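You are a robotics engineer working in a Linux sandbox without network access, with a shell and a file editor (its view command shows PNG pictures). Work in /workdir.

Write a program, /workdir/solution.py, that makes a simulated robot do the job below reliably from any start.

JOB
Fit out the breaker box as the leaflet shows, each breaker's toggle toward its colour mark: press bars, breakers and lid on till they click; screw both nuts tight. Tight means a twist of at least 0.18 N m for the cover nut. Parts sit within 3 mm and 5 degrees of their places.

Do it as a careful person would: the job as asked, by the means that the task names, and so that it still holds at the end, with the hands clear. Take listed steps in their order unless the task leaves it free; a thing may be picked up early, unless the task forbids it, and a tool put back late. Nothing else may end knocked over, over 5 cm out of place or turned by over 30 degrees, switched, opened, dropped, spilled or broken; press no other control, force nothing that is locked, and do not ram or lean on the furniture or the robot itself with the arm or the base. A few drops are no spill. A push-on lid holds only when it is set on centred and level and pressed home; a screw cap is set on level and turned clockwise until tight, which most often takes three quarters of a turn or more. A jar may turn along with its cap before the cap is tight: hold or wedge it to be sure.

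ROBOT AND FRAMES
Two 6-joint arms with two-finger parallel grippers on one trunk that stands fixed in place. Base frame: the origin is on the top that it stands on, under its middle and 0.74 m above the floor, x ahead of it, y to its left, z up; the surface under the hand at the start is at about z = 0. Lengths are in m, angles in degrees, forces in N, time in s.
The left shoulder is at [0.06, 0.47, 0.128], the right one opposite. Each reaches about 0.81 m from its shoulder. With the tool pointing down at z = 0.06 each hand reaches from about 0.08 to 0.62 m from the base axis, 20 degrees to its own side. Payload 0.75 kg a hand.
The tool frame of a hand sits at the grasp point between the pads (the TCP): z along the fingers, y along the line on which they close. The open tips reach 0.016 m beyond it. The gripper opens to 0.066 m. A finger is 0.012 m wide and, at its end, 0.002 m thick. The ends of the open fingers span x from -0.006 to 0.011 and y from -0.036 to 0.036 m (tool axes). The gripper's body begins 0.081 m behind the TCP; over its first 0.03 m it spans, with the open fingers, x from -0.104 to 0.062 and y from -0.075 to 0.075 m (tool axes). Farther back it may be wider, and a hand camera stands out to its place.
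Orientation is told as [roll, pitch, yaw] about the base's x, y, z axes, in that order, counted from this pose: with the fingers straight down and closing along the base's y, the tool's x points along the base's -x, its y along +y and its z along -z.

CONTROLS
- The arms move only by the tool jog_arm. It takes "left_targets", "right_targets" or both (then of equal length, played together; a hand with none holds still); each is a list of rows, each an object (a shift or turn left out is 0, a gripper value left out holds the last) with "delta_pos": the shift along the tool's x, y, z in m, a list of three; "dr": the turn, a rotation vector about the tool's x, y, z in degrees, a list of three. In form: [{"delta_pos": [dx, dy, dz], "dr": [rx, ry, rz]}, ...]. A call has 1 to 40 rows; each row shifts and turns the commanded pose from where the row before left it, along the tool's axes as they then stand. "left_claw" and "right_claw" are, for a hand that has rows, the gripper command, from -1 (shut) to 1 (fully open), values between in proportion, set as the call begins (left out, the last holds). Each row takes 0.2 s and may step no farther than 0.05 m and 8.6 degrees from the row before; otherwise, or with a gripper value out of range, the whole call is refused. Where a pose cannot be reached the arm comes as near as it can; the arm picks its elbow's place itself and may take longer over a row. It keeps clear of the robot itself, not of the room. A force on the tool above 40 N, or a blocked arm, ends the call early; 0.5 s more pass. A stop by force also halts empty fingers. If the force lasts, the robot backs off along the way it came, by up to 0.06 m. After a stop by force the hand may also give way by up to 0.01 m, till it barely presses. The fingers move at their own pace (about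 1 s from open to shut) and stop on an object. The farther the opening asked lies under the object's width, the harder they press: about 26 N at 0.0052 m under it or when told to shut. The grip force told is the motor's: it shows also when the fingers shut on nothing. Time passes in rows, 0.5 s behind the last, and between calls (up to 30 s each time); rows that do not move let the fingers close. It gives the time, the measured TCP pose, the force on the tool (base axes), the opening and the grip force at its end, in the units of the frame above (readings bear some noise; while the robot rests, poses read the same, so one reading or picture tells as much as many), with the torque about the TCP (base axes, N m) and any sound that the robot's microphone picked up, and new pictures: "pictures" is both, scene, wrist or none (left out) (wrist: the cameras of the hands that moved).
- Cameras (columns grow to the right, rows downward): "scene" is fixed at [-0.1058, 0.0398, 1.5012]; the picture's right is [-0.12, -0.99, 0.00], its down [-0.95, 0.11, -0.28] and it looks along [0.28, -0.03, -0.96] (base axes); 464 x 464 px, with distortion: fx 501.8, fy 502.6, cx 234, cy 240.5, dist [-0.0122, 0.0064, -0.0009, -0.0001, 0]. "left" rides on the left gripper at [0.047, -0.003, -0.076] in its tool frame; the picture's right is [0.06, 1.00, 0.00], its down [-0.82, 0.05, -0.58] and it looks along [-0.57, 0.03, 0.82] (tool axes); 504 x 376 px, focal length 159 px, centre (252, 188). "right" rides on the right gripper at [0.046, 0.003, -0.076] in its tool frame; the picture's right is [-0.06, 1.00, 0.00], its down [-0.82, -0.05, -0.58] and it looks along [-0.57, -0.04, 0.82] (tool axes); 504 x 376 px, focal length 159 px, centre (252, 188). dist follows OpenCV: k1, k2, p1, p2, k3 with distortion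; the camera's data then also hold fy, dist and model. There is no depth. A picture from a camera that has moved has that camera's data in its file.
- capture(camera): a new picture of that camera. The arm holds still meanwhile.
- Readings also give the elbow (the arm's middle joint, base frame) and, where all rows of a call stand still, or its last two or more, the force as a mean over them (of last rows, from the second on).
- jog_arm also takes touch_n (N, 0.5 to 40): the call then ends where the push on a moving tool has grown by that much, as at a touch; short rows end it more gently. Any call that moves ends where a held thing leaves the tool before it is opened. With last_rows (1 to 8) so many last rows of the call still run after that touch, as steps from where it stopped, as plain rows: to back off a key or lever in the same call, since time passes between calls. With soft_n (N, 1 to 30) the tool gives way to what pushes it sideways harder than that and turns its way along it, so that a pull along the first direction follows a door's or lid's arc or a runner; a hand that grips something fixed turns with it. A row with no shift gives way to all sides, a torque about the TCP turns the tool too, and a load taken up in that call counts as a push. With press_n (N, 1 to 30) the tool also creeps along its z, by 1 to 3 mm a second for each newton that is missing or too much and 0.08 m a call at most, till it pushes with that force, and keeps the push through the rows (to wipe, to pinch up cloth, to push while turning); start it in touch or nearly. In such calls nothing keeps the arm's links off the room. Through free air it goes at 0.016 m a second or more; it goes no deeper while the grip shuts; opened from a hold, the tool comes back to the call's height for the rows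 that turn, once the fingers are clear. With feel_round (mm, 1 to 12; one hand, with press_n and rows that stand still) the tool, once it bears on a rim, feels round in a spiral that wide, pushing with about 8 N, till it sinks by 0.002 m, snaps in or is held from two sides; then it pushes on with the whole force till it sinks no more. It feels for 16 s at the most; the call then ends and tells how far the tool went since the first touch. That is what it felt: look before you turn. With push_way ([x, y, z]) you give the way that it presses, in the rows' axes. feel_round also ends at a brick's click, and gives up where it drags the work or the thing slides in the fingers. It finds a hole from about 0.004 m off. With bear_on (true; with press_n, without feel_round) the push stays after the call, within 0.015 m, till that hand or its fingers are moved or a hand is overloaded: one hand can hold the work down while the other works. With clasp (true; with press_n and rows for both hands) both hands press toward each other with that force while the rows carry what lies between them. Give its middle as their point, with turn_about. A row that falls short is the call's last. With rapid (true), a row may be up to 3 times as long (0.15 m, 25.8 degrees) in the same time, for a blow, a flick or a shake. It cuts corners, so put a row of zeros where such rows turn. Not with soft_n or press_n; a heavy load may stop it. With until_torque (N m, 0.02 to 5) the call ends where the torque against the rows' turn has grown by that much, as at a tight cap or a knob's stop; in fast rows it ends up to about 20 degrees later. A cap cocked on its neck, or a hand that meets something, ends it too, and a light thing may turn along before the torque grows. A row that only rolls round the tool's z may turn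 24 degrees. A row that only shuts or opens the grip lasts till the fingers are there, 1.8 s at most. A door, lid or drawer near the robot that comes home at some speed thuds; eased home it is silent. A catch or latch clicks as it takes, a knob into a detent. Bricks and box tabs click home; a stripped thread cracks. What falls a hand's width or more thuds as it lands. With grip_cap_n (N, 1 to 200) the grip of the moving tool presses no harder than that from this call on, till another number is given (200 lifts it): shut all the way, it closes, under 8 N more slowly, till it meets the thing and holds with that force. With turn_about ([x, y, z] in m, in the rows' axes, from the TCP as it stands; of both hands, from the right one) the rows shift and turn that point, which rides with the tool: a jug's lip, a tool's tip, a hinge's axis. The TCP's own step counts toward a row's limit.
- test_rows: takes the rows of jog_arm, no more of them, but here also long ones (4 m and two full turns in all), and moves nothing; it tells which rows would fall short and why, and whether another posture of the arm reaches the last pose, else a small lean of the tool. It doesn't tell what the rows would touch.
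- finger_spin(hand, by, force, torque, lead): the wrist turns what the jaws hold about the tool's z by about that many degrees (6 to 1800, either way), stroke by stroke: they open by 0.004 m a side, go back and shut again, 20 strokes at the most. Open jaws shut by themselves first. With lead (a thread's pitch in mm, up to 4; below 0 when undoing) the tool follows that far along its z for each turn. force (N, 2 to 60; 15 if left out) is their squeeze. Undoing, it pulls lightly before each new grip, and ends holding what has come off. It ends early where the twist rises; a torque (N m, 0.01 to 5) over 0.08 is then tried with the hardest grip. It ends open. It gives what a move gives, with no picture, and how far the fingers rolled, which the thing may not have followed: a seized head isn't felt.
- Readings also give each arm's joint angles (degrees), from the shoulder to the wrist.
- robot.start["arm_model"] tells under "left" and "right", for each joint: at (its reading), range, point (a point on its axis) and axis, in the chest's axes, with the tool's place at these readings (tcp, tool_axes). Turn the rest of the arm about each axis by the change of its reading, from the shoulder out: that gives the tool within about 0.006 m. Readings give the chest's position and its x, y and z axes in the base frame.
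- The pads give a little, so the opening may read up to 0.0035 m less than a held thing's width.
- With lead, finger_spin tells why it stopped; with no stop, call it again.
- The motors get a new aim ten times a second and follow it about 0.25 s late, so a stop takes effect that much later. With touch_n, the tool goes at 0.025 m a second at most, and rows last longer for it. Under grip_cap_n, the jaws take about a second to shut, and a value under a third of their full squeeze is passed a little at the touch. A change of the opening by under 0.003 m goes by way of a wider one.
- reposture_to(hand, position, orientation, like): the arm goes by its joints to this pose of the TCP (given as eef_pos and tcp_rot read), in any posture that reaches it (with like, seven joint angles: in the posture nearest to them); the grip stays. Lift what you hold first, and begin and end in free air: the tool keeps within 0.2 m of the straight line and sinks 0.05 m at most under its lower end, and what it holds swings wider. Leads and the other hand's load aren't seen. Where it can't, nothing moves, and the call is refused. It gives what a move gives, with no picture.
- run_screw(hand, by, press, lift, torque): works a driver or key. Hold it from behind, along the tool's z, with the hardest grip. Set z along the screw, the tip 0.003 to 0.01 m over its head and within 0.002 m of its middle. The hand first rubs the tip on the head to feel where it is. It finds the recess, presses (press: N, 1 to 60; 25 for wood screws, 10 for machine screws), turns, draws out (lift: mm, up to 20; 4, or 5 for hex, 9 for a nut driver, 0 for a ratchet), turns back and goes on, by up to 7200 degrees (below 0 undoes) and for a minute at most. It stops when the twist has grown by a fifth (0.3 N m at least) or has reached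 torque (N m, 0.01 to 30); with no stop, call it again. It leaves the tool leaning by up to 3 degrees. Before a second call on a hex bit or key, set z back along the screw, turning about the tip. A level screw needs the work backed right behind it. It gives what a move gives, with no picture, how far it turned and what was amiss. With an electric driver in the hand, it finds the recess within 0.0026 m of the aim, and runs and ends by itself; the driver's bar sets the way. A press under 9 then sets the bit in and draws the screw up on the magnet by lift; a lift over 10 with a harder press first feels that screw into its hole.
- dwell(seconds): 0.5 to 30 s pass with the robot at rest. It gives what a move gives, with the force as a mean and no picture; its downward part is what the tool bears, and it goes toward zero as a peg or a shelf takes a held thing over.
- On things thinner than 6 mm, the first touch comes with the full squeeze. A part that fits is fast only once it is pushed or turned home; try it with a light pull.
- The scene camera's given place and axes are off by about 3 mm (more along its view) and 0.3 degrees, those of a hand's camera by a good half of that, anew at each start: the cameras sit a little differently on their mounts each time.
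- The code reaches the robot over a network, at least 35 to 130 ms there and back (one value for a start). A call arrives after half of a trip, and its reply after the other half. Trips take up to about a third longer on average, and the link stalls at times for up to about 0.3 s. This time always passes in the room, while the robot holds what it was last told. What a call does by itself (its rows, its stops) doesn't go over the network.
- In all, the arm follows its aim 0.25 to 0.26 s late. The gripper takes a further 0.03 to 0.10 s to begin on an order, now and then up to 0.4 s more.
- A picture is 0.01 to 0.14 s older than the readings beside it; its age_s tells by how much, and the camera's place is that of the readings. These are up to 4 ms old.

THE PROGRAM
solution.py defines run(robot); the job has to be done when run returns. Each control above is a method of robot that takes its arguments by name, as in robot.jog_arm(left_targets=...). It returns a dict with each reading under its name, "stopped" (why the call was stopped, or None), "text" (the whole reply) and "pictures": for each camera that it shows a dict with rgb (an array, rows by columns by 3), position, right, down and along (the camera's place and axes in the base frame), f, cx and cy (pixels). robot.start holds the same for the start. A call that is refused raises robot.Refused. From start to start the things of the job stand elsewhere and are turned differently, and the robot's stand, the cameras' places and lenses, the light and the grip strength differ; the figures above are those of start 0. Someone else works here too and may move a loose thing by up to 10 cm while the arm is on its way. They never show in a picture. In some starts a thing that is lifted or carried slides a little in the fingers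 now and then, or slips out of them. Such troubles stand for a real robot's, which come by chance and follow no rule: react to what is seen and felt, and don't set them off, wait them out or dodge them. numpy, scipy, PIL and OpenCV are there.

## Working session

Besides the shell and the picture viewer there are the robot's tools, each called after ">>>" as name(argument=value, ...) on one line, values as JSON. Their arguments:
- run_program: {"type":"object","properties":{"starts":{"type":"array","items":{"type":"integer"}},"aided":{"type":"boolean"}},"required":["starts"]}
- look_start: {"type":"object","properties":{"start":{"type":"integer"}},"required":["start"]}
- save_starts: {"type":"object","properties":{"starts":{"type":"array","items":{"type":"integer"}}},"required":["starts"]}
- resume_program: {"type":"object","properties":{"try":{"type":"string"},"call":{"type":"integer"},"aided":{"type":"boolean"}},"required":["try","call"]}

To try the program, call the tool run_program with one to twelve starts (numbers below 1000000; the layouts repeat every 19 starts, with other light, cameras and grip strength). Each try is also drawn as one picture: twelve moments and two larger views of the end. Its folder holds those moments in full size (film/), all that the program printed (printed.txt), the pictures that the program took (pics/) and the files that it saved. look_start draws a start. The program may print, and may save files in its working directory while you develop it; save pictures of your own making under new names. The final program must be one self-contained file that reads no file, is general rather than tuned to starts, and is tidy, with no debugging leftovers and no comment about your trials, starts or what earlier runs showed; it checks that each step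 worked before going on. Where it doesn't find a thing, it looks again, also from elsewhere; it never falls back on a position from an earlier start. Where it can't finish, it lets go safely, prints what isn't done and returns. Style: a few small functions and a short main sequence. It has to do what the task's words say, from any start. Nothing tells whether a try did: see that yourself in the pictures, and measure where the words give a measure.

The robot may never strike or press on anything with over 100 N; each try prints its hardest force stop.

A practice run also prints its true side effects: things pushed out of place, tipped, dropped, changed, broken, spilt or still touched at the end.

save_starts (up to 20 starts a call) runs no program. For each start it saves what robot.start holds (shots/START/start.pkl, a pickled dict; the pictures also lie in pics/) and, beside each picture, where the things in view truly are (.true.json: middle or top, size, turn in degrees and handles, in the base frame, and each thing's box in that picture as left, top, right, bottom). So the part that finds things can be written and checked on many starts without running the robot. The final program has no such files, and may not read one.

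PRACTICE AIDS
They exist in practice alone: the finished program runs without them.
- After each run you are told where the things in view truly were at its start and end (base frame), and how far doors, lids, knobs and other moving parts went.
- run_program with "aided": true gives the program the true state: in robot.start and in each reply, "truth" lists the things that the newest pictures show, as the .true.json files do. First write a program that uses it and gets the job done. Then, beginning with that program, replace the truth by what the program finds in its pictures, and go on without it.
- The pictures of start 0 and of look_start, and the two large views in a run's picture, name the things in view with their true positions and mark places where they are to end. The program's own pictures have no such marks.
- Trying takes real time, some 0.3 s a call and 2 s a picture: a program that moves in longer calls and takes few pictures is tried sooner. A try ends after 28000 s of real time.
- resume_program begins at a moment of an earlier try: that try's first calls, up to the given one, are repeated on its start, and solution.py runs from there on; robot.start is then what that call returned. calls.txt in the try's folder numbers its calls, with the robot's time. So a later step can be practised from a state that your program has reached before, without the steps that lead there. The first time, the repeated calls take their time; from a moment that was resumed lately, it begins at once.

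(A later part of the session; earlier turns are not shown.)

>>> run_program(starts=[0,1,2,3,4,5], aided=true)

```text
start 0: the program ran to its end; ended at 271 s after 193 calls; force stops 0; side effects: none; picture: runs/012_start0/film.png
truly, at the start (base frame, m): busbar comb middle [0.46, -0.025, 0.024], turned -90.0 degrees; breaker box cover middle [0.341, 0.36, 0.045], turned -10.0 degrees; earth terminal bar middle [0.416, -0.047, 0.021], turned -117.0 degrees; neutral terminal bar middle [0.405, 0.057, 0.021], turned 18.0 degrees; main breaker block middle [0.459, -0.467, 0.043], turned -11.0 degrees; twenty amp breaker middle [0.395, -0.24, 0.046], turned -90.0 degrees; ten amp breaker middle [0.25, -0.36, 0.046], turned -90.0 degrees; sixteen amp breaker middle [0.25, -0.24, 0.046], turned -90.0 degrees; sixteen amp breaker middle [0.395, -0.36, 0.046], turned -90.0 degrees; twenty amp breaker middle [0.25, -0.42, 0.046], turned -90.0 degrees; ten amp breaker middle [0.395, -0.3, 0.046], turned -90.0 degrees; sixteen amp breaker middle [0.25, -0.3, 0.046], turned -90.0 degrees; cover nut middle [0.485, -0.225, 0.019], turned -66.0 degrees; cover nut middle [0.169, -0.26, 0.019], turned 153.0 degrees; window lid middle [0.384, 0.186, 0.021], turned -9.0 degrees; breaker box back middle [0.265, -0.025, 0.052], turned -90.0 degrees
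truly, at the end (base frame, m): busbar comb middle [0.46, -0.025, 0.024], turned -90.0 degrees; breaker box cover middle [0.341, 0.36, 0.045], turned -10.0 degrees; earth terminal bar middle [0.196, 0.025, 0.025], turned -90.0 degrees; neutral terminal bar middle [0.196, -0.075, 0.025], turned 90.0 degrees; main breaker block middle [0.264, 0.039, 0.054], turned -90.0 degrees; twenty amp breaker middle [0.264, 0.012, 0.054], turned -90.0 degrees; ten amp breaker middle [0.264, -0.007, 0.054], turned -90.0 degrees; sixteen amp breaker middle [0.25, -0.24, 0.046], turned -90.0 degrees; sixteen amp breaker middle [0.395, -0.36, 0.046], turned -90.0 degrees; twenty amp breaker middle [0.25, -0.42, 0.046], turned -90.0 degrees; ten amp breaker middle [0.395, -0.3, 0.046], turned -90.0 degrees; sixteen amp breaker middle [0.25, -0.3, 0.046], turned -90.0 degrees; cover nut middle [0.485, -0.225, 0.019], turned -66.0 degrees; cover nut middle [0.169, -0.26, 0.019], turned 153.0 degrees; window lid middle [0.384, 0.186, 0.021], turned -9.0 degrees; breaker box back middle [0.264, -0.025, 0.052], turned -90.0 degrees
[0. 0. 0.]
    peck 1 1 [-0.3 -0.3  6.3] [-0.2  0.1 -0.2] -> [0.5 0.4 2.4] [ 0.3  0.1 -0.4] [0. 4. 2.]  
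    down [0.9 1.6 1.3] [ 0.3 -0.  -0.1] [-3. -8. -1.] 
    push 10 [0.4 0.7 0.4] [-0.2  0.1  0.1] [ -6. -13.   6.] snap 
   box 0.65 n938 [ 0.5  0.2 -0.1] [ 0.1 -0.1 -0.1]
   seated 0.65 [0.3 0.3 0.1] [ 0.2 -0.3  0.1]
   truth [-1.  1.] [0.017, 0.091] -90.0 0 OK
== dump p2 clock 192.3
twenty amp breaker plan right cost 2.3 lean 0 width 0.045 yaw 90
   fit 0.63 n275 [ 0.  -1.7 -0.6] [-0.7 -0.  -0.1]
   at [-0.3 -0.2 -1.8] [ 0.  -0.  -0.3]
   shut t203.6 F [-1.7, -2.0, 4.2] gap 0.0442 25.3 {}
   lifted t205.2 F [-0.5, -0.4, -4.7] gap 0.0442 25.5 {}
   held 0.44 n281 [-0.7  0.6  0. ] [ 0.3 -0.1  0.1]
   box 0.56 n595 [-0.1  0.1  0.4] [ 0. -0. -0.]
   held 0.40 n277 [-0.1  0.2  0. ] [0.4 0.1 0. ]
   box 0.61 n668 [-0.2  0.5  0.2] [ 0.1 -0.  -0. ]
   held 0.36 n283 [-0.   0.   0.1] [0.1 0.  0.1]
    peck 0 1 [0.5 0.4 6.2] [ 0.2 -0.2 -0.3] -> [-0.1  0.8  1.3] [0.  0.  0.1] [0. 2. 3.]  
    down [ 0.3  0.2 -0.1] [ 0.  0. -0.] [ 0.  0. 12.] pop, snap
   box 0.64 n685 [ 0.3 -0.  -0.3] [-0.  -0.1 -0. ]
   seated 0.52 [ 0.1 -0.6  0.2] [-1.1  0.1 -0.2]
   truth [0. 1.] [0.017, 0.091] -90.0 0 OK
== dump p3 clock 224.8
ten amp breaker plan right cost 2.2 lean 0 width 0.045 yaw 90
   fit 0.63 n285 [-0.4 -1.7 -0.1] [-0.8  0.1  0. ]
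   at [ 0.2 -0.4 -0.9] [ 0.1 -0.2  0.3]
   shut t238.2 F [0.5, 1.9, 12.7] gap 0.0442 26.2 {}
   lifted t240.0 F [0.4, -0.6, -6.0] gap 0.0442 25.5 {}
   held 0.45 n283 [0.4 0.7 0.1] [ 0.3 -0.1  0. ]
   box 0.56 n631 [ 0.1  0.1 -0.2] [ 0.  -0.  -0.1]
   held 0.44 n267 [-0.1 -0.  -0.1] [0.2 0.1 0. ]
   box 0.60 n689 [-0.2  0.4  0.1] [ 0.  0. -0.]
   held 0.36 n284 [0.  0.  0.1] [-0. -0.  0.]
    peck 0 1 [-0.1 -0.5  4.7] [-0.4  0.1  0.2] -> [-0.3 -0.7 -0. ] [ 0.1  0.1 -0.2] [2. 7. 9.] pop, snap 
    down [-0.1 -0.6  0. ] [ 0.2 -0.1 -0.2] [ 5.  9. 12.] 
    push 10 [-0.3 -0.5  0.1] [ 0.1  0.  -0.2] [-3. -8.  6.]  
    push 15 [-0.3 -0.6  0.1] [-0.   0.  -0.2] [-1. -6. 12.]  
    push 20 [-0.2 -0.5  0. ] [ 0.2 -0.1 -0.1] [ 4.  8. 17.]  
    push 25 [-0.4 -0.7  0.1] [-0.1  0.  -0.1] [ -4. -10.  18.]  
    push 30 [-0.3 -0.4 -0.1] [ 0.4 -0.1 -0.1] [ 5.  9. 15.]  
    push 35 [-0.6 -0.6  0.1] [-0.   0.  -0.1] [-2. -9. 22.]  
   box 0.58 n725 [-0.1 -0.7 -0.3] [-0.2  0.   0. ]
   seated 0.51 [-0.  -0.3  0.3] [-0.4  0.  -0.3]
   truth [-1. -0.] [0.017, 0.091] -90.0 0 OK
== dump p4 clock 270.6
.
.
.
.
.
.
.
.
.
.
.
.
.
.
.
.
.
.
.
.
.
.
.
.
.
.
.
.
.
.

start 1: the program ran to its end; ended at 316 s after 263 calls; force stops 0; side effects: none; picture: runs/012_start1/film.png
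truly, at the start (base frame, m): busbar comb middle [0.51, -0.075, 0.024], turned -90.0 degrees; breaker box cover middle [0.302, 0.326, 0.045], turned 27.0 degrees; earth terminal bar middle [0.453, -0.103, 0.021], turned -134.0 degrees; neutral terminal bar middle [0.482, -0.029, 0.021], turned -78.0 degrees; main breaker block middle [0.335, -0.622, 0.037], turned 48.0 degrees; twenty amp breaker middle [0.445, -0.29, 0.046], turned -90.0 degrees; ten amp breaker middle [0.3, -0.41, 0.046], turned -90.0 degrees; sixteen amp breaker middle [0.3, -0.29, 0.046], turned -90.0 degrees; sixteen amp breaker middle [0.445, -0.41, 0.046], turned -90.0 degrees; twenty amp breaker middle [0.3, -0.47, 0.046], turned -90.0 degrees; ten amp breaker middle [0.445, -0.35, 0.046], turned -90.0 degrees; sixteen amp breaker middle [0.3, -0.35, 0.046], turned -90.0 degrees; cover nut middle [0.494, 0.131, 0.019], turned 61.0 degrees; cover nut middle [0.47, -0.25, 0.019], turned 132.0 degrees; window lid middle [0.375, 0.137, 0.021], turned 0.0 degrees; breaker box back middle [0.315, -0.075, 0.052], turned -90.0 degrees
truly, at the end (base frame, m): busbar comb middle [0.51, -0.075, 0.024], turned -90.0 degrees; breaker box cover middle [0.302, 0.326, 0.045], turned 27.0 degrees; earth terminal bar middle [0.246, -0.025, 0.025], turned -90.0 degrees; neutral terminal bar middle [0.25, -0.125, 0.024], turned -90.0 degrees; main breaker block middle [0.314, -0.011, 0.055], turned -90.0 degrees; twenty amp breaker middle [0.314, -0.039, 0.054], turned -90.0 degrees; ten amp breaker middle [0.314, -0.057, 0.054], turned -90.0 degrees; sixteen amp breaker middle [0.3, -0.29, 0.046], turned -90.0 degrees; sixteen amp breaker middle [0.445, -0.41, 0.046], turned -90.0 degrees; twenty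 amp breaker middle [0.3, -0.47, 0.046], turned -90.0 degrees; ten amp breaker middle [0.445, -0.35, 0.046], turned -90.0 degrees; sixteen amp breaker middle [0.3, -0.35, 0.046], turned -90.0 degrees; cover nut middle [0.494, 0.131, 0.019], turned 61.0 degrees; cover nut middle [0.47, -0.25, 0.019], turned 132.0 degrees; window lid middle [0.375, 0.137, 0.021], turned 0.0 degrees; breaker box back middle [0.314, -0.075, 0.052], turned -90.0 degrees
.2]
   box 0.57 n567 [-0.1 -0.1 -0.1] [-0.   0.  -0.1]
   held 0.36 n326 [0.  0.  0.1] [ 0. -0. -0.]
    peck 0 1 [ 0.4 -0.6  5.6] [-0.2 -0.   0. ] -> [0.4 0.2 0.4] [ 0.2 -0.1  0. ] [ 6. 12. 10.] snap 
    down [0.6 1.  0.4] [ 0.1 -0.  -0.1] [ -6. -12.  -3.] 
    push 10 [0.8 1.1 0.4] [-0.1 -0.  -0.1] [ 0. -1. 13.]  
    push 15 [0.8 1.3 0.4] [ 0.3 -0.  -0.1] [ 7. 14.  9.]  
    push 20 [0.6 1.3 0.2] [ 0.1 -0.   0. ] [-5. -8. 14.]  
    push 25 [0.5 1.2 0.2] [-0.1  0.1  0. ] [-7. -9. 16.]  
    push 30 [0.7 1.2 0.2] [ 0.  -0.1  0. ] [ 5. 10. 19.]  
    push 35 [ 0.5  1.  -0. ] [-0.3  0.   0.1] [ -6. -11.  22.]  
   box 0.59 n595 [0.3 0.4 0.1] [ 0.1 -0.1 -0.1]
   seated 0.48 [0.2 0.  0.3] [-0.  0.  0.]
   truth [-1.  0.] [0.017, 0.091] -90.0 0 OK
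== dump p2 clock 248.6
twenty amp breaker plan right cost 2.2 lean 0 width 0.045 yaw 90
   fit 0.59 n269 [-1.5 -3.1 -1.8] [-0.8  0.1 -0.1]
   at [ 0.2  0.3 -1.9] [ 0.1 -0.4  0.1]
   shut t260.1 F [1.9, 2.3, 0.0] gap 0.044 32.9 {}
   lifted t261.7 F [0.6, 0.2, -5.4] gap 0.044 32.4 {}
   held 0.40 n286 [0.7 1.1 0.3] [0.2 0.  0. ]
   box 0.49 n589 [ 0.2 -0.3 -0.1] [-0.1 -0.  -0. ]
   held 0.38 n279 [0.1 0.1 0.2] [ 0.3 -0.1 -0. ]
   box 0.52 n644 [-0.2  0.4 -0. ] [ 0.1  0.  -0. ]
   held 0.32 n283 [ 0.2 -0.2  0.1] [-0.2 -0.1  0.1]
    peck 0 0 [-0.2 -0.3  5.1] [ 0.1  0.  -0. ] -> [0.2 0.1 2. ] [ 0.  -0.1 -0.1] [2. 1. 3.]  
    down [0.1 0.3 0.3] [ 0.1 -0.1 -0.1] [4. 3. 9.] snap
   box 0.56 n671 [ 0.2 -0.2 -0.3] [-0.  -0.  -0.1]
   seated 0.45 [ 0.2 -0.8  0.3] [-1.2  0.1 -0.3]
   truth [-1.  1.] [0.017, 0.091] -90.0 0 OK
== dump p3 clock 283.5
ten amp breaker plan right cost 2.2 lean 0 width 0.045 yaw 90
   fit 0.58 n296 [-2.6 -2.6 -0.3] [-0.8 -0.1 -0.1]
   at [ 0.1  0.2 -0.9] [-0.2 -0.2 -0.2]
   shut t292.9 F [-4.5, -1.9, 0.9] gap 0.044 32.1 {}
   lifted t294.5 F [0.5, 0.5, -6.4] gap 0.044 32.5 {}
   held 0.41 n285 [ 0.4  1.2 -0.7] [0.2 0.3 0. ]
   box 0.49 n611 [ 0.2 -0.2  0.1] [-0.  -0.  -0.1]
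   held 0.36 n291 [-0.  0.  0.] [0.2 0.  0.1]
   box 0.48 n664 [-0.3  0.3 -0.1] [ 0.   0.1 -0. ]
   held 0.32 n285 [ 0.1 -0.1  0.1] [-0.1 -0.1 -0.1]
    peck 0 0 [-0.7 -1.2  4.5] [-0.   0.1  0.3] -> [-0.3 -0.6  0.7] [ 0.1 -0.1 -0.2] [2. 3. 6.]  
    down [-0.2  0.  -0.3] [ 0.1 -0.1 -0.2] [2. 1. 9.] snap
   box 0.50 n703 [-0.1 -0.5 -0.2] [-0.1  0.  -0. ]
   seated 0.45 [-0.  -0.5  0.2] [-0.6  0.1 -0.3]
   truth [-1. -0.] [0.017, 0.091] -90.0 0 OK
== dump p4 clock 315.6
.
.
.
.
.
.
.
.
.
.
.
.
.
.
.
.
.
.
.
.
.
.
.
.
.
.
.
.
.
.

start 2: the program ran to its end; ended at 249 s after 186 calls; force stops 0; side effects: none; picture: runs/012_start2/film.png
truly, at the start (base frame, m): busbar comb middle [0.51, 0.025, 0.024], turned -90.0 degrees; breaker box cover middle [0.362, 0.44, 0.045], turned 177.0 degrees; earth terminal bar middle [0.482, -0.043, 0.021], turned 92.0 degrees; neutral terminal bar middle [0.532, 0.156, 0.021], turned -18.0 degrees; main breaker block middle [0.504, -0.408, 0.046], turned -43.0 degrees; twenty amp breaker middle [0.445, -0.19, 0.046], turned -90.0 degrees; ten amp breaker middle [0.3, -0.31, 0.046], turned -90.0 degrees; sixteen amp breaker middle [0.3, -0.19, 0.046], turned -90.0 degrees; sixteen amp breaker middle [0.445, -0.31, 0.046], turned -90.0 degrees; twenty amp breaker middle [0.3, -0.37, 0.046], turned -90.0 degrees; ten amp breaker middle [0.445, -0.25, 0.046], turned -90.0 degrees; sixteen amp breaker middle [0.3, -0.25, 0.046], turned -90.0 degrees; cover nut middle [0.507, 0.203, 0.019], turned -90.0 degrees; cover nut middle [0.48, -0.149, 0.019], turned 41.0 degrees; window lid middle [0.375, 0.237, 0.021], turned 0.0 degrees; breaker box back middle [0.315, 0.025, 0.052], turned -90.0 degrees
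truly, at the end (base frame, m): busbar comb middle [0.51, 0.025, 0.024], turned -90.0 degrees; breaker box cover middle [0.362, 0.44, 0.045], turned 177.0 degrees; earth terminal bar middle [0.246, 0.074, 0.026], turned 90.0 degrees; neutral terminal bar middle [0.246, -0.026, 0.025], turned -90.0 degrees; main breaker block middle [0.315, 0.089, 0.054], turned -90.0 degrees; twenty amp breaker middle [0.314, 0.061, 0.054], turned -90.0 degrees; ten amp breaker middle [0.314, 0.043, 0.054], turned -90.0 degrees; sixteen amp breaker middle [0.3, -0.19, 0.046], turned -90.0 degrees; sixteen amp breaker middle [0.445, -0.31, 0.046], turned -90.0 degrees; twenty amp breaker middle [0.3, -0.37, 0.046], turned -90.0 degrees; ten amp breaker middle [0.445, -0.25, 0.046], turned -90.0 degrees; sixteen amp breaker middle [0.3, -0.25, 0.046], turned -90.0 degrees; cover nut middle [0.507, 0.203, 0.019], turned -90.0 degrees; cover nut middle [0.48, -0.149, 0.019], turned 41.0 degrees; window lid middle [0.375, 0.237, 0.021], turned 0.0 degrees; breaker box back middle [0.314, 0.024, 0.052], turned -90.0 degrees
  0.1] [0.1 0.1 0. ]
    peck 1 1 [-0.1 -0.3  7.9] [-0.1 -0.2 -0.1] -> [-0.2 -0.2  1.2] [-0.   0.  -0.1] [1. 1. 2.]  
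    down [-0.1  0.5  1.1] [ 0.2  0.  -0.1] [1. 1. 4.] 
    push 10 [-0.  -0.2  0.2] [-0.3  0.1  0.1] [-4. -7.  9.] snap 
   box 0.72 n502 [-0.1 -0.1 -0. ] [-0. -0.  0.]
   seated 0.50 [0.2 0.2 0.1] [ 0.  -0.1 -0.1]
   truth [0. 0.] [0.017, 0.091] -90.0 0 OK
== dump p2 clock 173.6
twenty amp breaker plan right cost 3.6 lean -15 width 0.045 yaw 90
   fit 0.66 n304 [ 0.  -0.7 -0.4] [-0.3  0.2  0.1]
   at [-0.5 -0.8 -0.9] [ 0.1 -0.1  0.3]
   shut t184.4 F [-1.9, -1.3, 2.5] gap 0.0442 33.0 {}
   lifted t185.9 F [0.1, 0.5, -5.0] gap 0.0442 32.4 {}
   held 0.49 n289 [1.  1.1 0.3] [ 0.3 -0.3  0.3]
   box 0.62 n463 [ 0.1  0.2 -0.2] [ 0. -0.  0.]
   held 0.48 n260 [0.1 0.1 0.1] [ 0.3 -0.2 -0.1]
   box 0.63 n603 [-0.2  0.1 -0. ] [0.  0.  0.1]
   held 0.39 n293 [-0.1  0.2 -0.1] [0.2 0.1 0.2]
    peck 0 0 [ 0.9  1.2 11.2] [ 0.2 -0.1 -0.1] -> [-0.2  0.7  1.4] [ 0.1  0.  -0.3] [1. 1. 2.]  
    down [-0.   0.6  0.1] [ 0.1 -0.1 -0. ] [ 2. -1.  9.] snap
   box 0.65 n544 [-0.4  0.2  0.1] [0.  0.1 0. ]
   seated 0.53 [ 0.2 -0.3  0.2] [-0.6 -0.  -0.1]
   truth [0. 1.] [0.017, 0.091] -90.0 0 OK
== dump p3 clock 207.1
ten amp breaker plan right cost 3.1 lean -10 width 0.045 yaw 90
   fit 0.63 n300 [ 0.2 -1.   0.5] [-0.5  0.2 -0. ]
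   at [-0.2  0.6 -0.4] [0.1 0.  0.1]
   shut t218.7 F [-2.0, -0.4, 5.1] gap 0.0442 32.6 {}
   lifted t220.2 F [1.1, 1.2, -6.1] gap 0.0442 32.9 {}
   held 0.44 n295 [-0.1  0.3 -0.4] [-0.  -0.2  0.1]
   box 0.60 n519 [-0.3  0.2 -0.2] [ 0.   0.1 -0. ]
   held 0.43 n261 [0.1 0.  0.2] [ 0.2 -0.  -0.1]
   box 0.64 n632 [-0.1  0.1 -0. ] [ 0.  0. -0.]
   held 0.38 n287 [-0.1  0.3  0. ] [0.4 0.1 0.2]
    peck 0 1 [0.2 0.3 7.7] [ 0.  -0.3 -0.1] -> [-0.5 -1.4  0.3] [-0.1 -0.  -0.1] [ 3.  5. 10.] snap 
    down [-0.4 -0.9  0.4] [ 0.3 -0.1 -0.1] [10. 18.  0.] 
    push 10 [-0.5 -1.   0.1] [ 0.2 -0.  -0.1] [-4. -8.  8.]  
    push 15 [-0.5 -1.3  0.1] [-0.1  0.  -0.1] [-4. -6. 13.]  
    push 20 [-0.4 -1.   0.1] [ 0.2 -0.1 -0.1] [ 8. 14. 12.]  
    push 25 [-0.7 -1.5 -0.2] [-0.5  0.3 -0. ] [-0.  1. 26.]  
    push 30 [-0.5 -1.  -0.1] [ 0.3 -0.1 -0.1] [ 5. 13. 15.]  
    push 35 [-0.7 -1.1 -0.6] [-0.1  0.  -0. ] [-1. -1. 30.]  
   box 0.60 n635 [-0.4 -1.  -0.1] [-0.2  0.1  0. ]
   seated 0.50 [ 0.1 -0.2  0.1] [-0.3 -0.1 -0.4]
   truth [-1. -0.] [0.017, 0.091] -90.0 0 OK
== dump p4 clock 249.1
.
.
.
.
.
.
.
.
.
.
.
.
.
.
.
.
.
.
.
.
.
.
.
.
.
.
.
.
.
.

start 3: the program ran to its end; ended at 332 s after 252 calls; force stops 0; side effects: none; picture: runs/012_start3/film.png
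truly, at the start (base frame, m): busbar comb middle [0.51, 0.025, 0.024], turned -90.0 degrees; breaker box cover middle [0.369, 0.443, 0.045], turned -139.0 degrees; earth terminal bar middle [0.546, -0.241, 0.021], turned -22.0 degrees; neutral terminal bar middle [0.474, 0.15, 0.021], turned 83.0 degrees; main breaker block middle [0.202, -0.282, 0.046], turned 0.0 degrees; twenty amp breaker middle [0.445, -0.19, 0.046], turned -90.0 degrees; ten amp breaker middle [0.3, -0.31, 0.046], turned -90.0 degrees; sixteen amp breaker middle [0.3, -0.19, 0.046], turned -90.0 degrees; sixteen amp breaker middle [0.445, -0.31, 0.046], turned -90.0 degrees; twenty amp breaker middle [0.3, -0.37, 0.046], turned -90.0 degrees; ten amp breaker middle [0.445, -0.25, 0.046], turned -90.0 degrees; sixteen amp breaker middle [0.3, -0.25, 0.046], turned -90.0 degrees; cover nut middle [0.521, 0.229, 0.019], turned 174.0 degrees; cover nut middle [0.535, -0.351, 0.019], turned 43.0 degrees; window lid middle [0.375, 0.237, 0.021], turned 0.0 degrees; breaker box back middle [0.315, 0.025, 0.052], turned -90.0 degrees
truly, at the end (base frame, m): busbar comb middle [0.51, 0.025, 0.024], turned -90.0 degrees; breaker box cover middle [0.369, 0.443, 0.045], turned -139.0 degrees; earth terminal bar middle [0.247, 0.076, 0.026], turned 90.0 degrees; neutral terminal bar middle [0.247, -0.024, 0.025], turned 90.0 degrees; main breaker block middle [0.315, 0.09, 0.055], turned -91.0 degrees; twenty amp breaker middle [0.315, 0.063, 0.054], turned -91.0 degrees; ten amp breaker middle [0.315, 0.044, 0.054], turned -90.0 degrees; sixteen amp breaker middle [0.3, -0.19, 0.046], turned -90.0 degrees; sixteen amp breaker middle [0.445, -0.31, 0.046], turned -90.0 degrees; twenty amp breaker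 middle [0.3, -0.37, 0.046], turned -90.0 degrees; ten amp breaker middle [0.445, -0.25, 0.046], turned -90.0 degrees; sixteen amp breaker middle [0.3, -0.25, 0.046], turned -90.0 degrees; cover nut middle [0.521, 0.229, 0.019], turned 174.0 degrees; cover nut middle [0.535, -0.351, 0.019], turned 43.0 degrees; window lid middle [0.375, 0.237, 0.021], turned 0.0 degrees; breaker box back middle [0.315, 0.026, 0.052], turned -90.0 degrees
  -0. ]
    peck 0 1 [-0.3  0.1  6.6] [-0.  0.  0.] -> [ 0.  -0.3  2.1] [0.2 0.1 0.1] [-2. -2. -0.]  
    down [0.  0.1 0.1] [ 0.2 -0.1 -0.2] [-4. -7.  0.] snap
   box 0.69 n474 [ 0.1 -0.2 -0.2] [-0.  -0.1  0. ]
   seated 0.51 [0.1 0.1 0.3] [ 0.1 -0.2 -0.1]
   truth [-1. -1.] [0.017, 0.091] -90.0 0 OK
== dump p2 clock 256.3
twenty amp breaker plan right cost 3.6 lean -15 width 0.045 yaw 90
   fit 0.64 n309 [-0.4  0.7  0.5] [-0.1 -0.   0.1]
   at [0.3 0.9 0.9] [ 0.  -0.2  0.3]
   shut t266.4 F [-2.8, -0.9, -0.2] gap 0.0442 32.9 {}
   lifted t268.0 F [0.3, -0.8, -6.0] gap 0.0442 32.6 {}
   held 0.50 n322 [ 1.9  0.7 -0.5] [ 0.4 -0.1  0.1]
   box 0.62 n409 [-0.4  0.1 -0.1] [0.  0.1 0.1]
   held 0.50 n287 [0.2 0.1 0. ] [ 0.2 -0.2 -0.1]
   box 0.61 n562 [-0.1 -0.3 -0.1] [-0.  -0.   0.1]
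   held 0.38 n317 [-0.   0.1  0. ] [0. 0. 0.]
    peck 0 1 [ 0.  -0.   8.1] [-0.3  0.1 -0.1] -> [0.9 1.3 3.1] [ 0.2  0.  -0.1] [ 1. -1.  4.]  
    down [0.8 1.4 1.8] [ 0.2  0.  -0.1] [-3. -9.  4.] 
    push 10 [ 0.5  1.1 -0.2] [-0.2  0.   0.1] [ -8. -16.   8.] snap 
   box 0.63 n527 [0.1 0.9 0.1] [ 0.2 -0.1  0. ]
   seated 0.49 [ 0.1 -0.   0.1] [-0.7 -0.   0.1]
   truth [0. 1.] [0.017, 0.091] -90.0 0 OK
== dump p3 clock 286.9
ten amp breaker plan right cost 3.1 lean -10 width 0.045 yaw 90
   fit 0.62 n305 [-1.   0.4 -0.1] [-0.4 -0.1 -0.2]
   at [-0.  -0.4  0.1] [ 0.3 -0.3 -0.2]
   shut t299.6 F [-2.9, -1.3, 0.3] gap 0.0442 32.2 {}
   lifted t301.2 F [1.3, 1.4, -5.5] gap 0.0442 32.6 {}
   held 0.45 n290 [ 0.5 -0.2 -0.4] [0.1 0.  0.1]
   box 0.58 n500 [-0.   0.6  0.5] [ 0.2 -0.1  0. ]
   held 0.42 n266 [ 0.1 -0.1  0. ] [ 0.2 -0.  -0. ]
   box 0.61 n618 [ 0.   0.2 -0.6] [-0. -0. -0.]
   held 0.39 n294 [-0.2  0.4 -0. ] [0.6 0.1 0. ]
    peck 0 1 [-0.6 -0.6  6. ] [-0.5  0.3  0. ] -> [0.1 0.8 0.1] [ 0.3 -0.1 -0. ] [-3. -6. -3.] pop, snap 
    down [0.1 0.6 0.1] [-0.   0.1  0. ] [-10. -19.  -1.] 
    push 10 [0.3 0.8 0.1] [ 0.1 -0.1 -0.1] [4. 4. 8.]  
    push 15 [ 0.2  0.4 -0.2] [-0.5  0.2  0. ] [ -9. -17.  13.]  
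    push 20 [ 0.1  1.  -0.1] [ 0.2 -0.   0. ] [-0. -0.  6.]  
    push 25 [ 0.1  0.4 -0.2] [-0.5  0.2 -0.1] [ -8. -16.  19.]  
    push 30 [ 0.2  1.1 -0.2] [ 0.3 -0.1 -0. ] [ 7. 12. 20.]  
    push 35 [ 0.2  0.7 -0.5] [-0.3  0.1 -0.1] [ -5. -10.  26.]  
   box 0.61 n576 [-0.1  0.5  0.2] [ 0.1 -0.  -0. ]
   seated 0.49 [ 0.2  0.  -0.1] [-0.7 -0.  -0.1]
   truth [0. 1.] [0.017, 0.091] -90.0 0 OK
== dump p4 clock 332.2
.
.
.
.
.
.
.
.
.
.
.
.
.
.
.
.
.
.
.
.
.
.
.
.
.
.
.
.
.
.

start 4: the program ran to its end; ended at 111 s after 73 calls; force stops 0; side effects: dist base is still touched; dist earth is still touched; picture: runs/012_start4/film.png
truly, at the start (base frame, m): busbar comb middle [0.46, 0.075, 0.024], turned -90.0 degrees; breaker box cover middle [0.356, 0.519, 0.045], turned 5.0 degrees; earth terminal bar middle [0.523, -0.198, 0.017], turned -31.0 degrees; neutral terminal bar middle [0.439, 0.289, 0.021], turned -61.0 degrees; main breaker block middle [0.347, -0.415, 0.042], turned -15.0 degrees; twenty amp breaker middle [0.395, -0.14, 0.046], turned -90.0 degrees; ten amp breaker middle [0.25, -0.26, 0.046], turned -90.0 degrees; sixteen amp breaker middle [0.25, -0.14, 0.046], turned -90.0 degrees; sixteen amp breaker middle [0.395, -0.26, 0.046], turned -90.0 degrees; twenty amp breaker middle [0.25, -0.32, 0.046], turned -90.0 degrees; ten amp breaker middle [0.395, -0.2, 0.046], turned -90.0 degrees; sixteen amp breaker middle [0.25, -0.2, 0.046], turned -90.0 degrees; cover nut middle [0.468, 0.192, 0.019], turned -125.0 degrees; cover nut middle [0.382, 0.18, 0.019], turned -152.0 degrees; window lid middle [0.287, 0.303, 0.021], turned -180.0 degrees; breaker box back middle [0.265, 0.075, 0.052], turned -90.0 degrees
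truly, at the end (base frame, m): busbar comb middle [0.46, 0.075, 0.024], turned -90.0 degrees; breaker box cover middle [0.356, 0.519, 0.045], turned 5.0 degrees; earth terminal bar middle [0.198, 0.128, 0.031], turned 90.0 degrees; neutral terminal bar middle [0.439, 0.289, 0.021], turned -61.0 degrees; main breaker block middle [0.347, -0.415, 0.042], turned -15.0 degrees; twenty amp breaker middle [0.395, -0.14, 0.046], turned -90.0 degrees; ten amp breaker middle [0.25, -0.26, 0.046], turned -90.0 degrees; sixteen amp breaker middle [0.25, -0.14, 0.046], turned -90.0 degrees; sixteen amp breaker middle [0.395, -0.26, 0.046], turned -90.0 degrees; twenty amp breaker middle [0.25, -0.32, 0.046], turned -90.0 degrees; ten amp breaker middle [0.395, -0.2, 0.046], turned -90.0 degrees; sixteen amp breaker middle [0.25, -0.2, 0.046], turned -90.0 degrees; cover nut middle [0.468, 0.192, 0.019], turned -125.0 degrees; cover nut middle [0.382, 0.18, 0.019], turned -152.0 degrees; window lid middle [0.287, 0.303, 0.021], turned -180.0 degrees; breaker box back middle [0.265, 0.076, 0.052], turned -90.0 degrees
 box 0.61 n1060 [ 0.4 -0.5  0.3] [ 0.1 -0.   0. ]
   box 0.66 n1219 [-0.6 -0.1 -0.1] [ 0.   0.  -0.1]
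   box 0.62 n1259 [ 3.9 -1.2 -2.8] [-1.4 -0.5  3.4]
   box 0.71 n953 [-2.9 -2.8 -1. ] [-0.3  0.2  0. ]
   box 0.68 n1025 [1.2 1.1 0.3] [ 0.1 -0.   0.1]
   box 0.72 n1276 [ 1.  -0.1 -0.1] [ 0.  0. -0.]
== dump cal clock 48.7
earth terminal bar plan right cost 16.6 lean 10 width 0.012 yaw -90
   fit 0.39 n181 [ 1.1 -1.   1.4] [-0.2  1.6 -0.2]
   at [-0.5 -0.7 -4.6] [ 0.   0.5 -0.3]
   shut t60.5 F [1.2, -0.2, -0.5] gap 0.0108 32.8 {}
   lifted t62.1 F [-2.0, -1.0, -5.9] gap 0.0108 33.3 {}
   held 0.30 n139 [-0.  -0.6 -1.1] [ 0.8  0.9 -0.7]
   box 0.64 n720 [ 0.3 -0.3 -0.4] [-0.  0. -0.]
   held 0.24 n142 [-0.3  0.2  0.3] [0.3 0.  0.1]
   box 0.62 n735 [-0.3  0.   0.2] [-0.  0.  0.]
   held 0.34 n136 [ 0.1 -1.2 -1.1] [-0.7  0.1  0. ]
    peck 0 1 [-0.1 -0.5  7.2] [-0.5  0.2  0.1] -> [-0.   0.5  3.7] [ 0.3 -0.1  0.1] [-3. -8.  1.]  
   box 0.62 n711 [ 0.2  0.2 -0.4] [0. 0. 0.]
   held 0.25 n140 [-0.1 -0.7 -0.4] [-1.  -0.1 -0.2]
    peck 1 0 [-0.3  0.1  7.3] [-0.   0.2  0. ] -> [0.5 0.4 3.7] [ 0.2 -0.2  0. ] [-1. -4.  6.]  
   box 0.60 n726 [ 0.4  0.1 -0.2] [ 0. -0. -0.]
   held 0.31 n139 [ 0.1 -0.2 -0.1] [-0.7 -0.3  0.2]
    peck 2 1 [ 0.6 -0.3  6.1] [-0.1 -0.2 -0.1] -> [0.4 0.4 4.4] [0.3 0.1 0.1] [-1.  3.  2.]  
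    peck 3 1 [-1.   0.4  7.9] [-0. -0.  0.] -> [-0.2  0.4  3.5] [ 0.2 -0.1 -0.1] [1. 3. 9.]  
    peck 4 0 [-0.9 -0.6  7.9] [-0.4  0.1  0.2] -> [-0.1  1.8  3.3] [ 0.4 -0.  -0.1] [2. 3. 7.]  
    down [0.1 2.1 3.4] [ 0.2 -0.2 -0. ] [ -4. -14.   1.] 
    push 10 [0.2 3.1 3.5] [ 0.2 -0.   0. ] [ -3. -12.  12.]  
    push 15 [0.3 3.1 3.4] [0. 0. 0.] [ -3. -15.  15.]  
    push 20 [0.4 3.  3.5] [ 0.2 -0.   0. ] [-1. -4. 22.]  
    push 25 [0.4 3.  3.5] [ 0.2 -0.   0. ] [-1. -4. 26.]  
    push 30 [0.4 3.  3.4] [ 0.2 -0.   0. ] [-2. -8. 23.]  
    push 35 [0.5 3.  3.4] [ 0.2 -0.1  0. ] [ -2. -11.  30.]  
Traceback (most recent call last):
  File "solution.py", line 6, in run
    try: do(w,k)
         ~~^^^^^
  File "<string>", line 52, in do
  File "<string>", line 44, in fit_in
  File "<string>", line 28, in relax
  File "<string>", line 105, in jog
Refused: row 1 steps farther than a row can; nothing moved
.
.
.
.
.
.
.
.
.
.
.
.
.
.
.
.
.
.
.
.
.
.
.
.
.
.
.
.
.
.

start 5: the program ran to its end; ended at 87 s after 51 calls; force stops 0; side effects: dist base is still touched; dist earth is still touched; picture: runs/012_start5/film.png
truly, at the start (base frame, m): busbar comb middle [0.46, 0.075, 0.024], turned -90.0 degrees; breaker box cover middle [0.428, 0.459, 0.044], turned -4.0 degrees; earth terminal bar middle [0.427, -0.101, 0.021], turned -174.0 degrees; neutral terminal bar middle [0.406, -0.051, 0.021], turned 107.0 degrees; main breaker block middle [0.264, -0.47, 0.037], turned -92.0 degrees; twenty amp breaker middle [0.395, -0.14, 0.046], turned -90.0 degrees; ten amp breaker middle [0.25, -0.26, 0.046], turned -90.0 degrees; sixteen amp breaker middle [0.25, -0.14, 0.046], turned -90.0 degrees; sixteen amp breaker middle [0.395, -0.26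, 0.046], turned -90.0 degrees; twenty amp breaker middle [0.25, -0.32, 0.046], turned -90.0 degrees; ten amp breaker middle [0.395, -0.2, 0.046], turned -90.0 degrees; sixteen amp breaker middle [0.25, -0.2, 0.046], turned -90.0 degrees; cover nut middle [0.494, 0.004, 0.019], turned -24.0 degrees; cover nut middle [0.474, -0.157, 0.019], turned 18.0 degrees; window lid middle [0.325, 0.287, 0.021], turned 0.0 degrees; breaker box work board middle [0.325, 0.075, 0.01], turned -90.0 degrees
truly, at the end (base frame, m): busbar comb middle [0.46, 0.075, 0.024], turned -90.0 degrees; breaker box cover middle [0.428, 0.459, 0.044], turned -4.0 degrees; earth terminal bar middle [0.197, 0.124, 0.027], turned 90.0 degrees; neutral terminal bar middle [0.406, -0.051, 0.021], turned 107.0 degrees; main breaker block middle [0.264, -0.47, 0.037], turned -92.0 degrees; twenty amp breaker middle [0.395, -0.14, 0.046], turned -90.0 degrees; ten amp breaker middle [0.25, -0.26, 0.046], turned -90.0 degrees; sixteen amp breaker middle [0.25, -0.14, 0.046], turned -90.0 degrees; sixteen amp breaker middle [0.395, -0.26, 0.046], turned -90.0 degrees; ten amp breaker middle [0.395, -0.2, 0.046], turned -90.0 degrees; sixteen amp breaker middle [0.25, -0.2, 0.046], turned -90.0 degrees; cover nut middle [0.494, 0.004, 0.019], turned -24.0 degrees; cover nut middle [0.474, -0.157, 0.019], turned 18.0 degrees; window lid middle [0.325, 0.287, 0.021], turned 0.0 degrees; breaker box back middle [0.265, 0.074, 0.052], turned -90.0 degrees; breaker box work board middle [0.325, 0.075, 0.01], turned -90.0 degrees
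   box 0.62 n1363 [-0.1 -2.7 -0.1] [-0.6 -1.5 -2.3]
   box 0.64 n984 [ 0.4 -2.7  0.7] [-0.2 -0.1 -0. ]
   box 0.61 n1101 [-0.4  0.3 -0.2] [ 0.   0.1 -0.1]
   box 0.66 n1328 [ 1.1 -0.2  0.5] [-0.  -0.1  0.1]
   box 0.65 n1277 [-1.6  2.9  1.1] [ 0.1 -0.9 -1. ]
   box 0.71 n957 [-0.8 -0.5 -0.2] [-0.  -0.1  0. ]
   box 0.68 n1051 [ 0.2  0.6 -0. ] [-0.   0.1  0.2]
   box 0.72 n1238 [-0.6  0.3  0.5] [0.1 0.  0.1]
== dump cal clock 49.8
earth terminal bar plan right cost 15.2 lean 10 width 0.012 yaw -90
   fit 0.44 n180 [-1.  -0.4 -0.1] [ 0.7 -0.2 -0. ]
   at [-0.5 -0.4 -0.8] [ 0.2 -0.  -0.1]
   shut t61.6 F [-5.3, -6.3, 1.9] gap 0.0109 30.3 {'head pan, tilt': [1.5, 57.2]}
   lifted t63.2 F [-0.9, -0.2, -5.2] gap 0.0109 30.4 {'head pan, tilt': [1.5, 57.2]}
   held 0.31 n152 [ 0.7 -0.2 -0.8] [ 0.2 -0.8  0.1]
   box 0.65 n726 [0.3 0.5 0.7] [-0.1  0.1 -0. ]
   held 0.34 n174 [0.1 0.5 0.1] [ 1.8 -0.3  0.2]
   box 0.61 n743 [ 0.  -0.1 -0.3] [0. 0. 0.]
   held 0.35 n175 [0.1 0.8 1.1] [ 0.8 -0.3  0. ]
    peck 0 1 [ 0.3 -0.3  5.6] [-0.1  0.1 -0.1] -> [-0.2 -0.2  2.8] [ 0.  -0.2  0.1] [2. 6. 5.]  
    down [-0.3 -0.2  2.7] [ 0.1 -0.2  0.1] [-2. -5.  8.] 
    push 10 [-0.2 -0.1  2.6] [0. 0. 0.] [ -3. -13.  14.]  
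    push 15 [-0.3  0.   2.7] [0.1 0.  0. ] [-3. -7. 18.]  
    push 20 [-0.3 -0.   2.5] [0. 0. 0.] [ 1.  8. 28.]  
    push 25 [-0.3  0.   2.6] [0.1 0.  0.1] [-0.  4. 31.]  
    push 30 [-0.4  0.1  2.6] [ 0.1 -0.1  0. ] [-1. -7. 29.]  
    push 35 [-0.4  0.1  2.5] [0. 0. 0.] [-1. -2. 34.]  
Traceback (most recent call last):
  File "solution.py", line 6, in run
    try: do(w,k)
         ~~^^^^^
  File "<string>", line 52, in do
  File "<string>", line 44, in fit_in
  File "<string>", line 28, in relax
  File "<string>", line 105, in jog
Refused: row 1 steps farther than a row can; nothing moved
.
.
.
.
.
.
.
.
.
.
.
.
.
.
.
.
.
.
.
.
.
.
.
.
.
.
.
.
.
.
```

```bash
cd /workdir; for s in 0 1 2 3; do echo "== $s"; sed -n '/earth terminal/,/main breaker/p' runs/012_start$s/printed.txt | grep -E "plan|peck|down|push|truth|at \[" | cut -c1-150; done; echo; ls runs/012_start0 | head -50
```

```text
== 0
earth terminal bar plan right cost 4.9 lean 0 width 0.012 yaw 90
   at [ 0.5 -0.3 -0.9] [-0.1  0.2 -0.1]
    peck 0 0 [0.7 0.  6.9] [-0.   0.1 -0.1] -> [-0.2  0.2  2. ] [ 0.2 -0.2 -0.2] [1. 3. 3.]  
    down [-0.1  1.   1.2] [ 0.4 -0.3 -0. ] [-1. -4.  4.] 
    push 10 [0.  1.  0.5] [0.2 0.1 0. ] [ -2. -11.   9.]  
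    push 15 [-0.   0.9  0.5] [0.1 0.  0. ] [ -2. -11.  13.]  
    push 20 [-0.1  0.9  0.5] [-0.2  0.   0.1] [-2. -9. 19.]  
    push 25 [-0.   0.9  0.5] [ 0.3  0.  -0. ] [ 4. 10. 14.]  
    push 30 [-0.1  1.   0.7] [-0.   0.1 -0.1] [ -2. -12.  23.]  
    push 35 [-0.3  0.9  0.6] [ 0.1  0.  -0.1] [ 2.  3. 37.]  
   truth [-1.  1.] [0.013, 0.037] -90.0 0 OK
neutral terminal bar plan left cost 5.5 lean 0 width 0.012 yaw -90
   at [-0.1  0.3 -1.2] [-0.1 -0.1  0.1]
    peck 0 1 [ 0.1 -0.   7.9] [ 0.1 -0.1 -0.2] -> [-0.3  1.   0.7] [0.2 0.1 0.1] [1. 1. 6.] snap 
    down [-0.3  0.9  0.8] [-0.1  0.1  0. ] [ 2. -8. -3.] 
    push 10 [-0.1  0.8  0.6] [ 0.1 -0.   0. ] [-0. -1. 14.]  
    push 15 [-0.2  0.9  0.6] [-0.  -0.1  0. ] [ 2. -6. 13.]  
    push 20 [-0.1  0.9  0.5] [-0.1 -0.   0. ] [ 1. -9. 26.]  
    push 25 [-0.1  0.9  0.5] [-0.1 -0.   0. ] [-2.  7. 21.]  
    push 30 [-0.2  0.8  0.5] [-0.1  0.1  0. ] [-1.  4. 26.]  
    push 35 [-0.1  0.9  0.3] [ 0.2 -0.1  0. ] [-1.  2. 31.]  
   truth [-1.  1.] [0.013, 0.037] 90.0 0 OK
main breaker block plan right cost 1.2 lean 10 width 0.045 yaw -90
== 1
earth terminal bar plan right cost 4.4 lean 0 width 0.012 yaw 90
   at [3.2 0.3 3.1] [ 0.2 -0.4 -0. ]
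    peck 0 0 [-0.3 -0.1  5.5] [-0.   0.1 -0.1] -> [-1.2  0.4  3.3] [-0.1 -0.2  0.2] [ 0. -1.  2.]  
    down [-1.3  1.   0.8] [ 0.2 -0.2  0.2] [2. 3. 4.] 
    push 10 [-1.4  1.   0.4] [-0.2 -0.   0.2] [-1. -2.  8.]  
    push 15 [-1.4  1.  -0. ] [0.4 0.1 0.1] [3. 8. 6.]  
    push 20 [-0.8  0.9 -1. ] [ 0.2 -0.1  0.3] [ 1.  1. 14.] snap 
   truth [-1. -1.] [0.013, 0.037] -90.0 0 OK
neutral terminal bar plan right cost 14.5 lean 10 width 0.056 yaw 180
   at [ 0.6  1.  -0.2] [ 0.1  0.1 -0.2]
    peck 0 0 [0.5 0.3 7.7] [-0.1  0.1 -0. ] -> [1.  1.4 7.4] [ 0.3 -0.1  0.2] [ 0. -0. 22.]  
    peck 1 0 [-0.3 -1.4  7.5] [-0.  -0.1 -0.2] -> [ 0.  -0.5  7.1] [ 0.4 -0.5  0.1] [ 3.  4. 19.]  
    peck 2 1 [1.  0.2 7. ] [0.  0.2 0.1] -> [1.9 1.3 6.3] [ 0.4 -0.2  0.1] [ 1. -1. 23.]  
    peck 3 0 [-1.3  0.6  7.4] [ 0.1 -0.   0. ] -> [-1.   1.2  6.6] [ 0.7 -0.3  0. ] [ 1.  2. 22.]  
    peck 4 0 [0.5 0.4 7. ] [-0.1  0.2 -0.1] -> [1.1 1.2 6.4] [ 0.1 -0.2 -0.2] [-1. -2. 20.]  
    peck 5 0 [-0.2 -0.2  6.9] [-0.1 -0.  -0.2] -> [0.8 1.1 6.3] [ 0.5 -0.2 -0. ] [ 1.  3. 23.]  
    peck 6 1 [1.1 0.6 6.7] [-0.2  0.1 -0.2] -> [1.1 1.7 6.4] [ 0.5 -0.3  0.2] [ 2. -2. 20.]  
    peck 7 0 [-0.7 -0.6  7.1] [ 0.   0.2 -0.3] -> [1.1 0.2 6.3] [ 0.1 -0.4  0.2] [ 1.  0. 15.]  
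    peck 8 1 [ 0.9 -1.2  7.2] [-0.1 -0.1  0.2] -> [ 1.2 -0.2  6.5] [ 0.2 -0.2 -0.1] [ 1.  3. 18.]  
    peck 9 1 [-1.1  1.   7.1] [0.1 0.1 0.4] -> [-1.2  1.9  6.9] [ 0.4 -0.3  0.5] [ 3. -2. 24.]  
    peck 10 0 [ 2.3 -0.5  6.8] [-0.2  0.   0.1] -> [3.  0.7 6.1] [ 0.6 -0.4 -0. ] [ 4.  4. 20.]  
    peck 11 1 [-1.8 -0.3  7.5] [-0.1  0.1 -0.2] -> [-1.7  1.1  7. ] [ 0.4 -0.1  0.5] [ 4.  2. 19.]  
    peck 12 0 [0.1 1.  6.9] [ 0.  -0.1 -0.3] -> [1.1 2.  6.2] [0.5 0.  0.2] [-1. -1. 17.]  
    peck 13 1 [ 0.  -1.7  7.3] [0.1 0.  0.1] -> [ 0.  -0.5  6.6] [ 0.5 -0.5 -0.3] [ 2.  6. 20.]  
   truth [ 3. -1.] [0.013, 0.036] -90.0 57 FAILED
main breaker block plan right cost 0.1 lean 0 width 0.045 yaw 90
== 2
earth terminal bar plan right cost 14.6 lean 10 width 0.056 yaw 180
   at [-0.8  0.5 -1.3] [-0.1 -0.1  0.1]
    peck 0 1 [-0.1 -0.4  7.1] [ 0.   0.3 -0.1] -> [ 1.  -0.5  2.9] [ 0.1 -0.3 -0. ] [0. 3. 9.]  
    down [1.1 0.  2.8] [ 0.2 -0.   0.1] [-2. -8.  7.] 
    push 10 [1.6 0.6 2.8] [ 0.3  0.  -0.1] [-3. -7. 14.]  
    push 15 [1.6 0.6 2.7] [-0.1 -0.1  0. ] [ -4. -10.  16.]  
    push 20 [1.4 0.7 2.6] [ 0.3 -0.1  0.3] [-1. -3. 24.]  
    push 25 [1.5 0.6 2.5] [-0.2  0.1  0. ] [-1. -4. 24.]  
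    push 30 [1.5 0.6 2.8] [0.3 0.1 0.1] [ 0.  6. 18.]  
    push 35 [1.6 0.7 2.3] [-0.4  0.1 -0. ] [-2. -6. 32.]  
   truth [0. 1.] [0.014, 0.038] 90.0 0 OK
neutral terminal bar plan left cost 5.9 lean 0 width 0.012 yaw -90
   at [-0.  -0.6 -0.8] [-0.3 -0.5  0.2]
    peck 0 1 [-0.2  0.3  7.1] [ 0.  -0.   0.2] -> [-0.2  0.4  3.5] [-0.2  0.  -0.3] [ 1. -2.  3.]  
    down [ 0.3  0.  -0.5] [-0.3 -0.2  0.1] [ 1. -3.  9.] snap
   truth [0. 1.] [0.013, 0.037] -90.0 0 OK
main breaker block plan right cost 1.2 lean -25 width 0.045 yaw 90
== 3
earth terminal bar plan right cost 7.5 lean 0 width 0.012 yaw -90
   at [-0.8 -0.1 -4.3] [-0.2  0.   0. ]
    peck 0 0 [ 0.4 -1.   4.2] [ 0.1 -0.2  0.1] -> [ 0.  -0.8  4.2] [-0.1 -0.2 -0.2] [2. 2. 6.]  
    peck 1 0 [-0.  -0.2  7.8] [ 0.3 -0.2  0.1] -> [ 0.9 -0.7  4. ] [ 0.2 -0.2  0.1] [2. 7. 5.]  
    peck 2 0 [ 1.  -0.8  5. ] [-0.1 -0.  -0.1] -> [ 0.4 -2.   5.1] [-0.2  0.1 -0.2] [ 6. 14. 16.]  
    peck 3 0 [ 0.4 -1.8  7.8] [-0.2  0.2 -0.2] -> [ 1.2 -0.3  4. ] [ 0.3 -0.3 -0.2] [ 5. 17. 14.]  
    peck 4 0 [-0.1  1.7  9. ] [ 0.1 -0.  -0.1] -> [1.4 1.  8.2] [ 0.3 -0.  -0. ] [ -4. -11.  -1.]  
    peck 5 0 [ 0.9 -1.1  4.9] [-0.  -0.2 -0.4] -> [-3.2 -0.8  5.5] [0.1 0.2 0.5] [ 4. 10. 15.]  
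    peck 6 0 [1.  0.7 7.2] [ 0.5 -0.1 -0.1] -> [0.5 0.  4.1] [ 0.2 -0.  -0.2] [1. 3. 9.]  
    peck 7 0 [-1.7 -2.5  6.4] [-0.1  0.1 -0.1] -> [-1.3 -2.8  5.6] [-0.1 -0.1 -0. ] [ 5. 11. 14.]  
    peck 8 1 [ 1.  -0.4  7.7] [-0. -0.  0.] -> [ 0.7 -0.1  4.1] [0.7 0.2 0.2] [ 4. 14.  8.]  
    peck 9 1 [-0.4  0.8  6.8] [-0.  -0.  -0.4] -> [-0.3  1.6  5. ] [ 0.5 -0.3 -0. ] [5. 9. 8.]  
    peck 10 0 [1.3 0.1 4.5] [-0.   0.2 -0.1] -> [1.8 0.8 3.9] [ 0.5 -0.2 -0. ] [ 4. 12. 10.]  
    peck 11 1 [-1.7 -0.1  6.9] [-0. -0.  0.] -> [-1.6  0.4  5.5] [0.2 0.1 0. ] [ 5. 11. 12.]  
    peck 12 0 [0.5 3.5 8.1] [ 0.6 -0.2 -0.3] -> [1.4 1.  4.2] [-0.3 -0.  -0.4] [ -6. -17.   2.]  
    peck 13 1 [-0.5 -1.4  5.9] [-0.1  0.3  0. ] -> [ 0.6 -1.1  5.4] [ 0.6 -0.3 -0. ] [ 4. 15.  6.]  
   truth [-1. -1.] [0.014, 0.038] 90.0 0 FAILED
neutral terminal bar plan left cost 4.3 lean 0 width 0.012 yaw -90
   at [ 0.2 -0.5 -1.4] [-0.1 -0.2 -0.1]
    peck 0 1 [-0.2  0.1  6.6] [ 0.2 -0.1 -0.1] -> [-0.8 -0.1  3.2] [-0.6  0.2  0.5] [ 2. -6. 12.]  
    down [-0.7  0.1  2.8] [-0.4  0.2  0.5] [-2.  7.  4.] 
    push 10 [-0.7  0.2 -0.1] [-0.1 -0.   0.4] [ 0.  2. 11.]  
    push 15 [-0.7  0.2 -0.1] [-0.1  0.1  0.3] [ 1. -1. 16.]  
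    push 20 [-0.7  0.2 -0.2] [-0.1  0.1  0.3] [-1.  6. 18.]  
    push 25 [-0.6  0.2 -0.2] [ 0.  -0.   0.3] [ 1.  2. 23.]  
    push 30 [-0.7  0.2 -0.3] [-0.4 -0.   0.3] [  5. -11.  24.]  
    push 35 [-0.8  0.3 -0.3] [0.  0.1 0.3] [-4. 12. 25.] snap 
   truth [-1. -1.] [0.013, 0.037] 90.0 0 OK
main breaker block plan right cost 1.3 lean -25 width 0.045 yaw 90

cal.pkl
calls.txt
film
film.png
p0.pkl
p1.pkl
p2.pkl
p3.pkl
p4.pkl
pics
printed.txt
solution.py
v_0_hover.pkl
v_0_in.pkl
v_0_left.pkl
v_1_hover.pkl
v_1_in.pkl
v_1_left.pkl
v_2_hover.pkl
v_2_in.pkl
v_2_left.pkl
v_2_rim0.pkl
v_3_hover.pkl
v_3_in.pkl
v_3_left.pkl
v_4_hover.pkl
v_4_in.pkl
v_4_left.pkl
```

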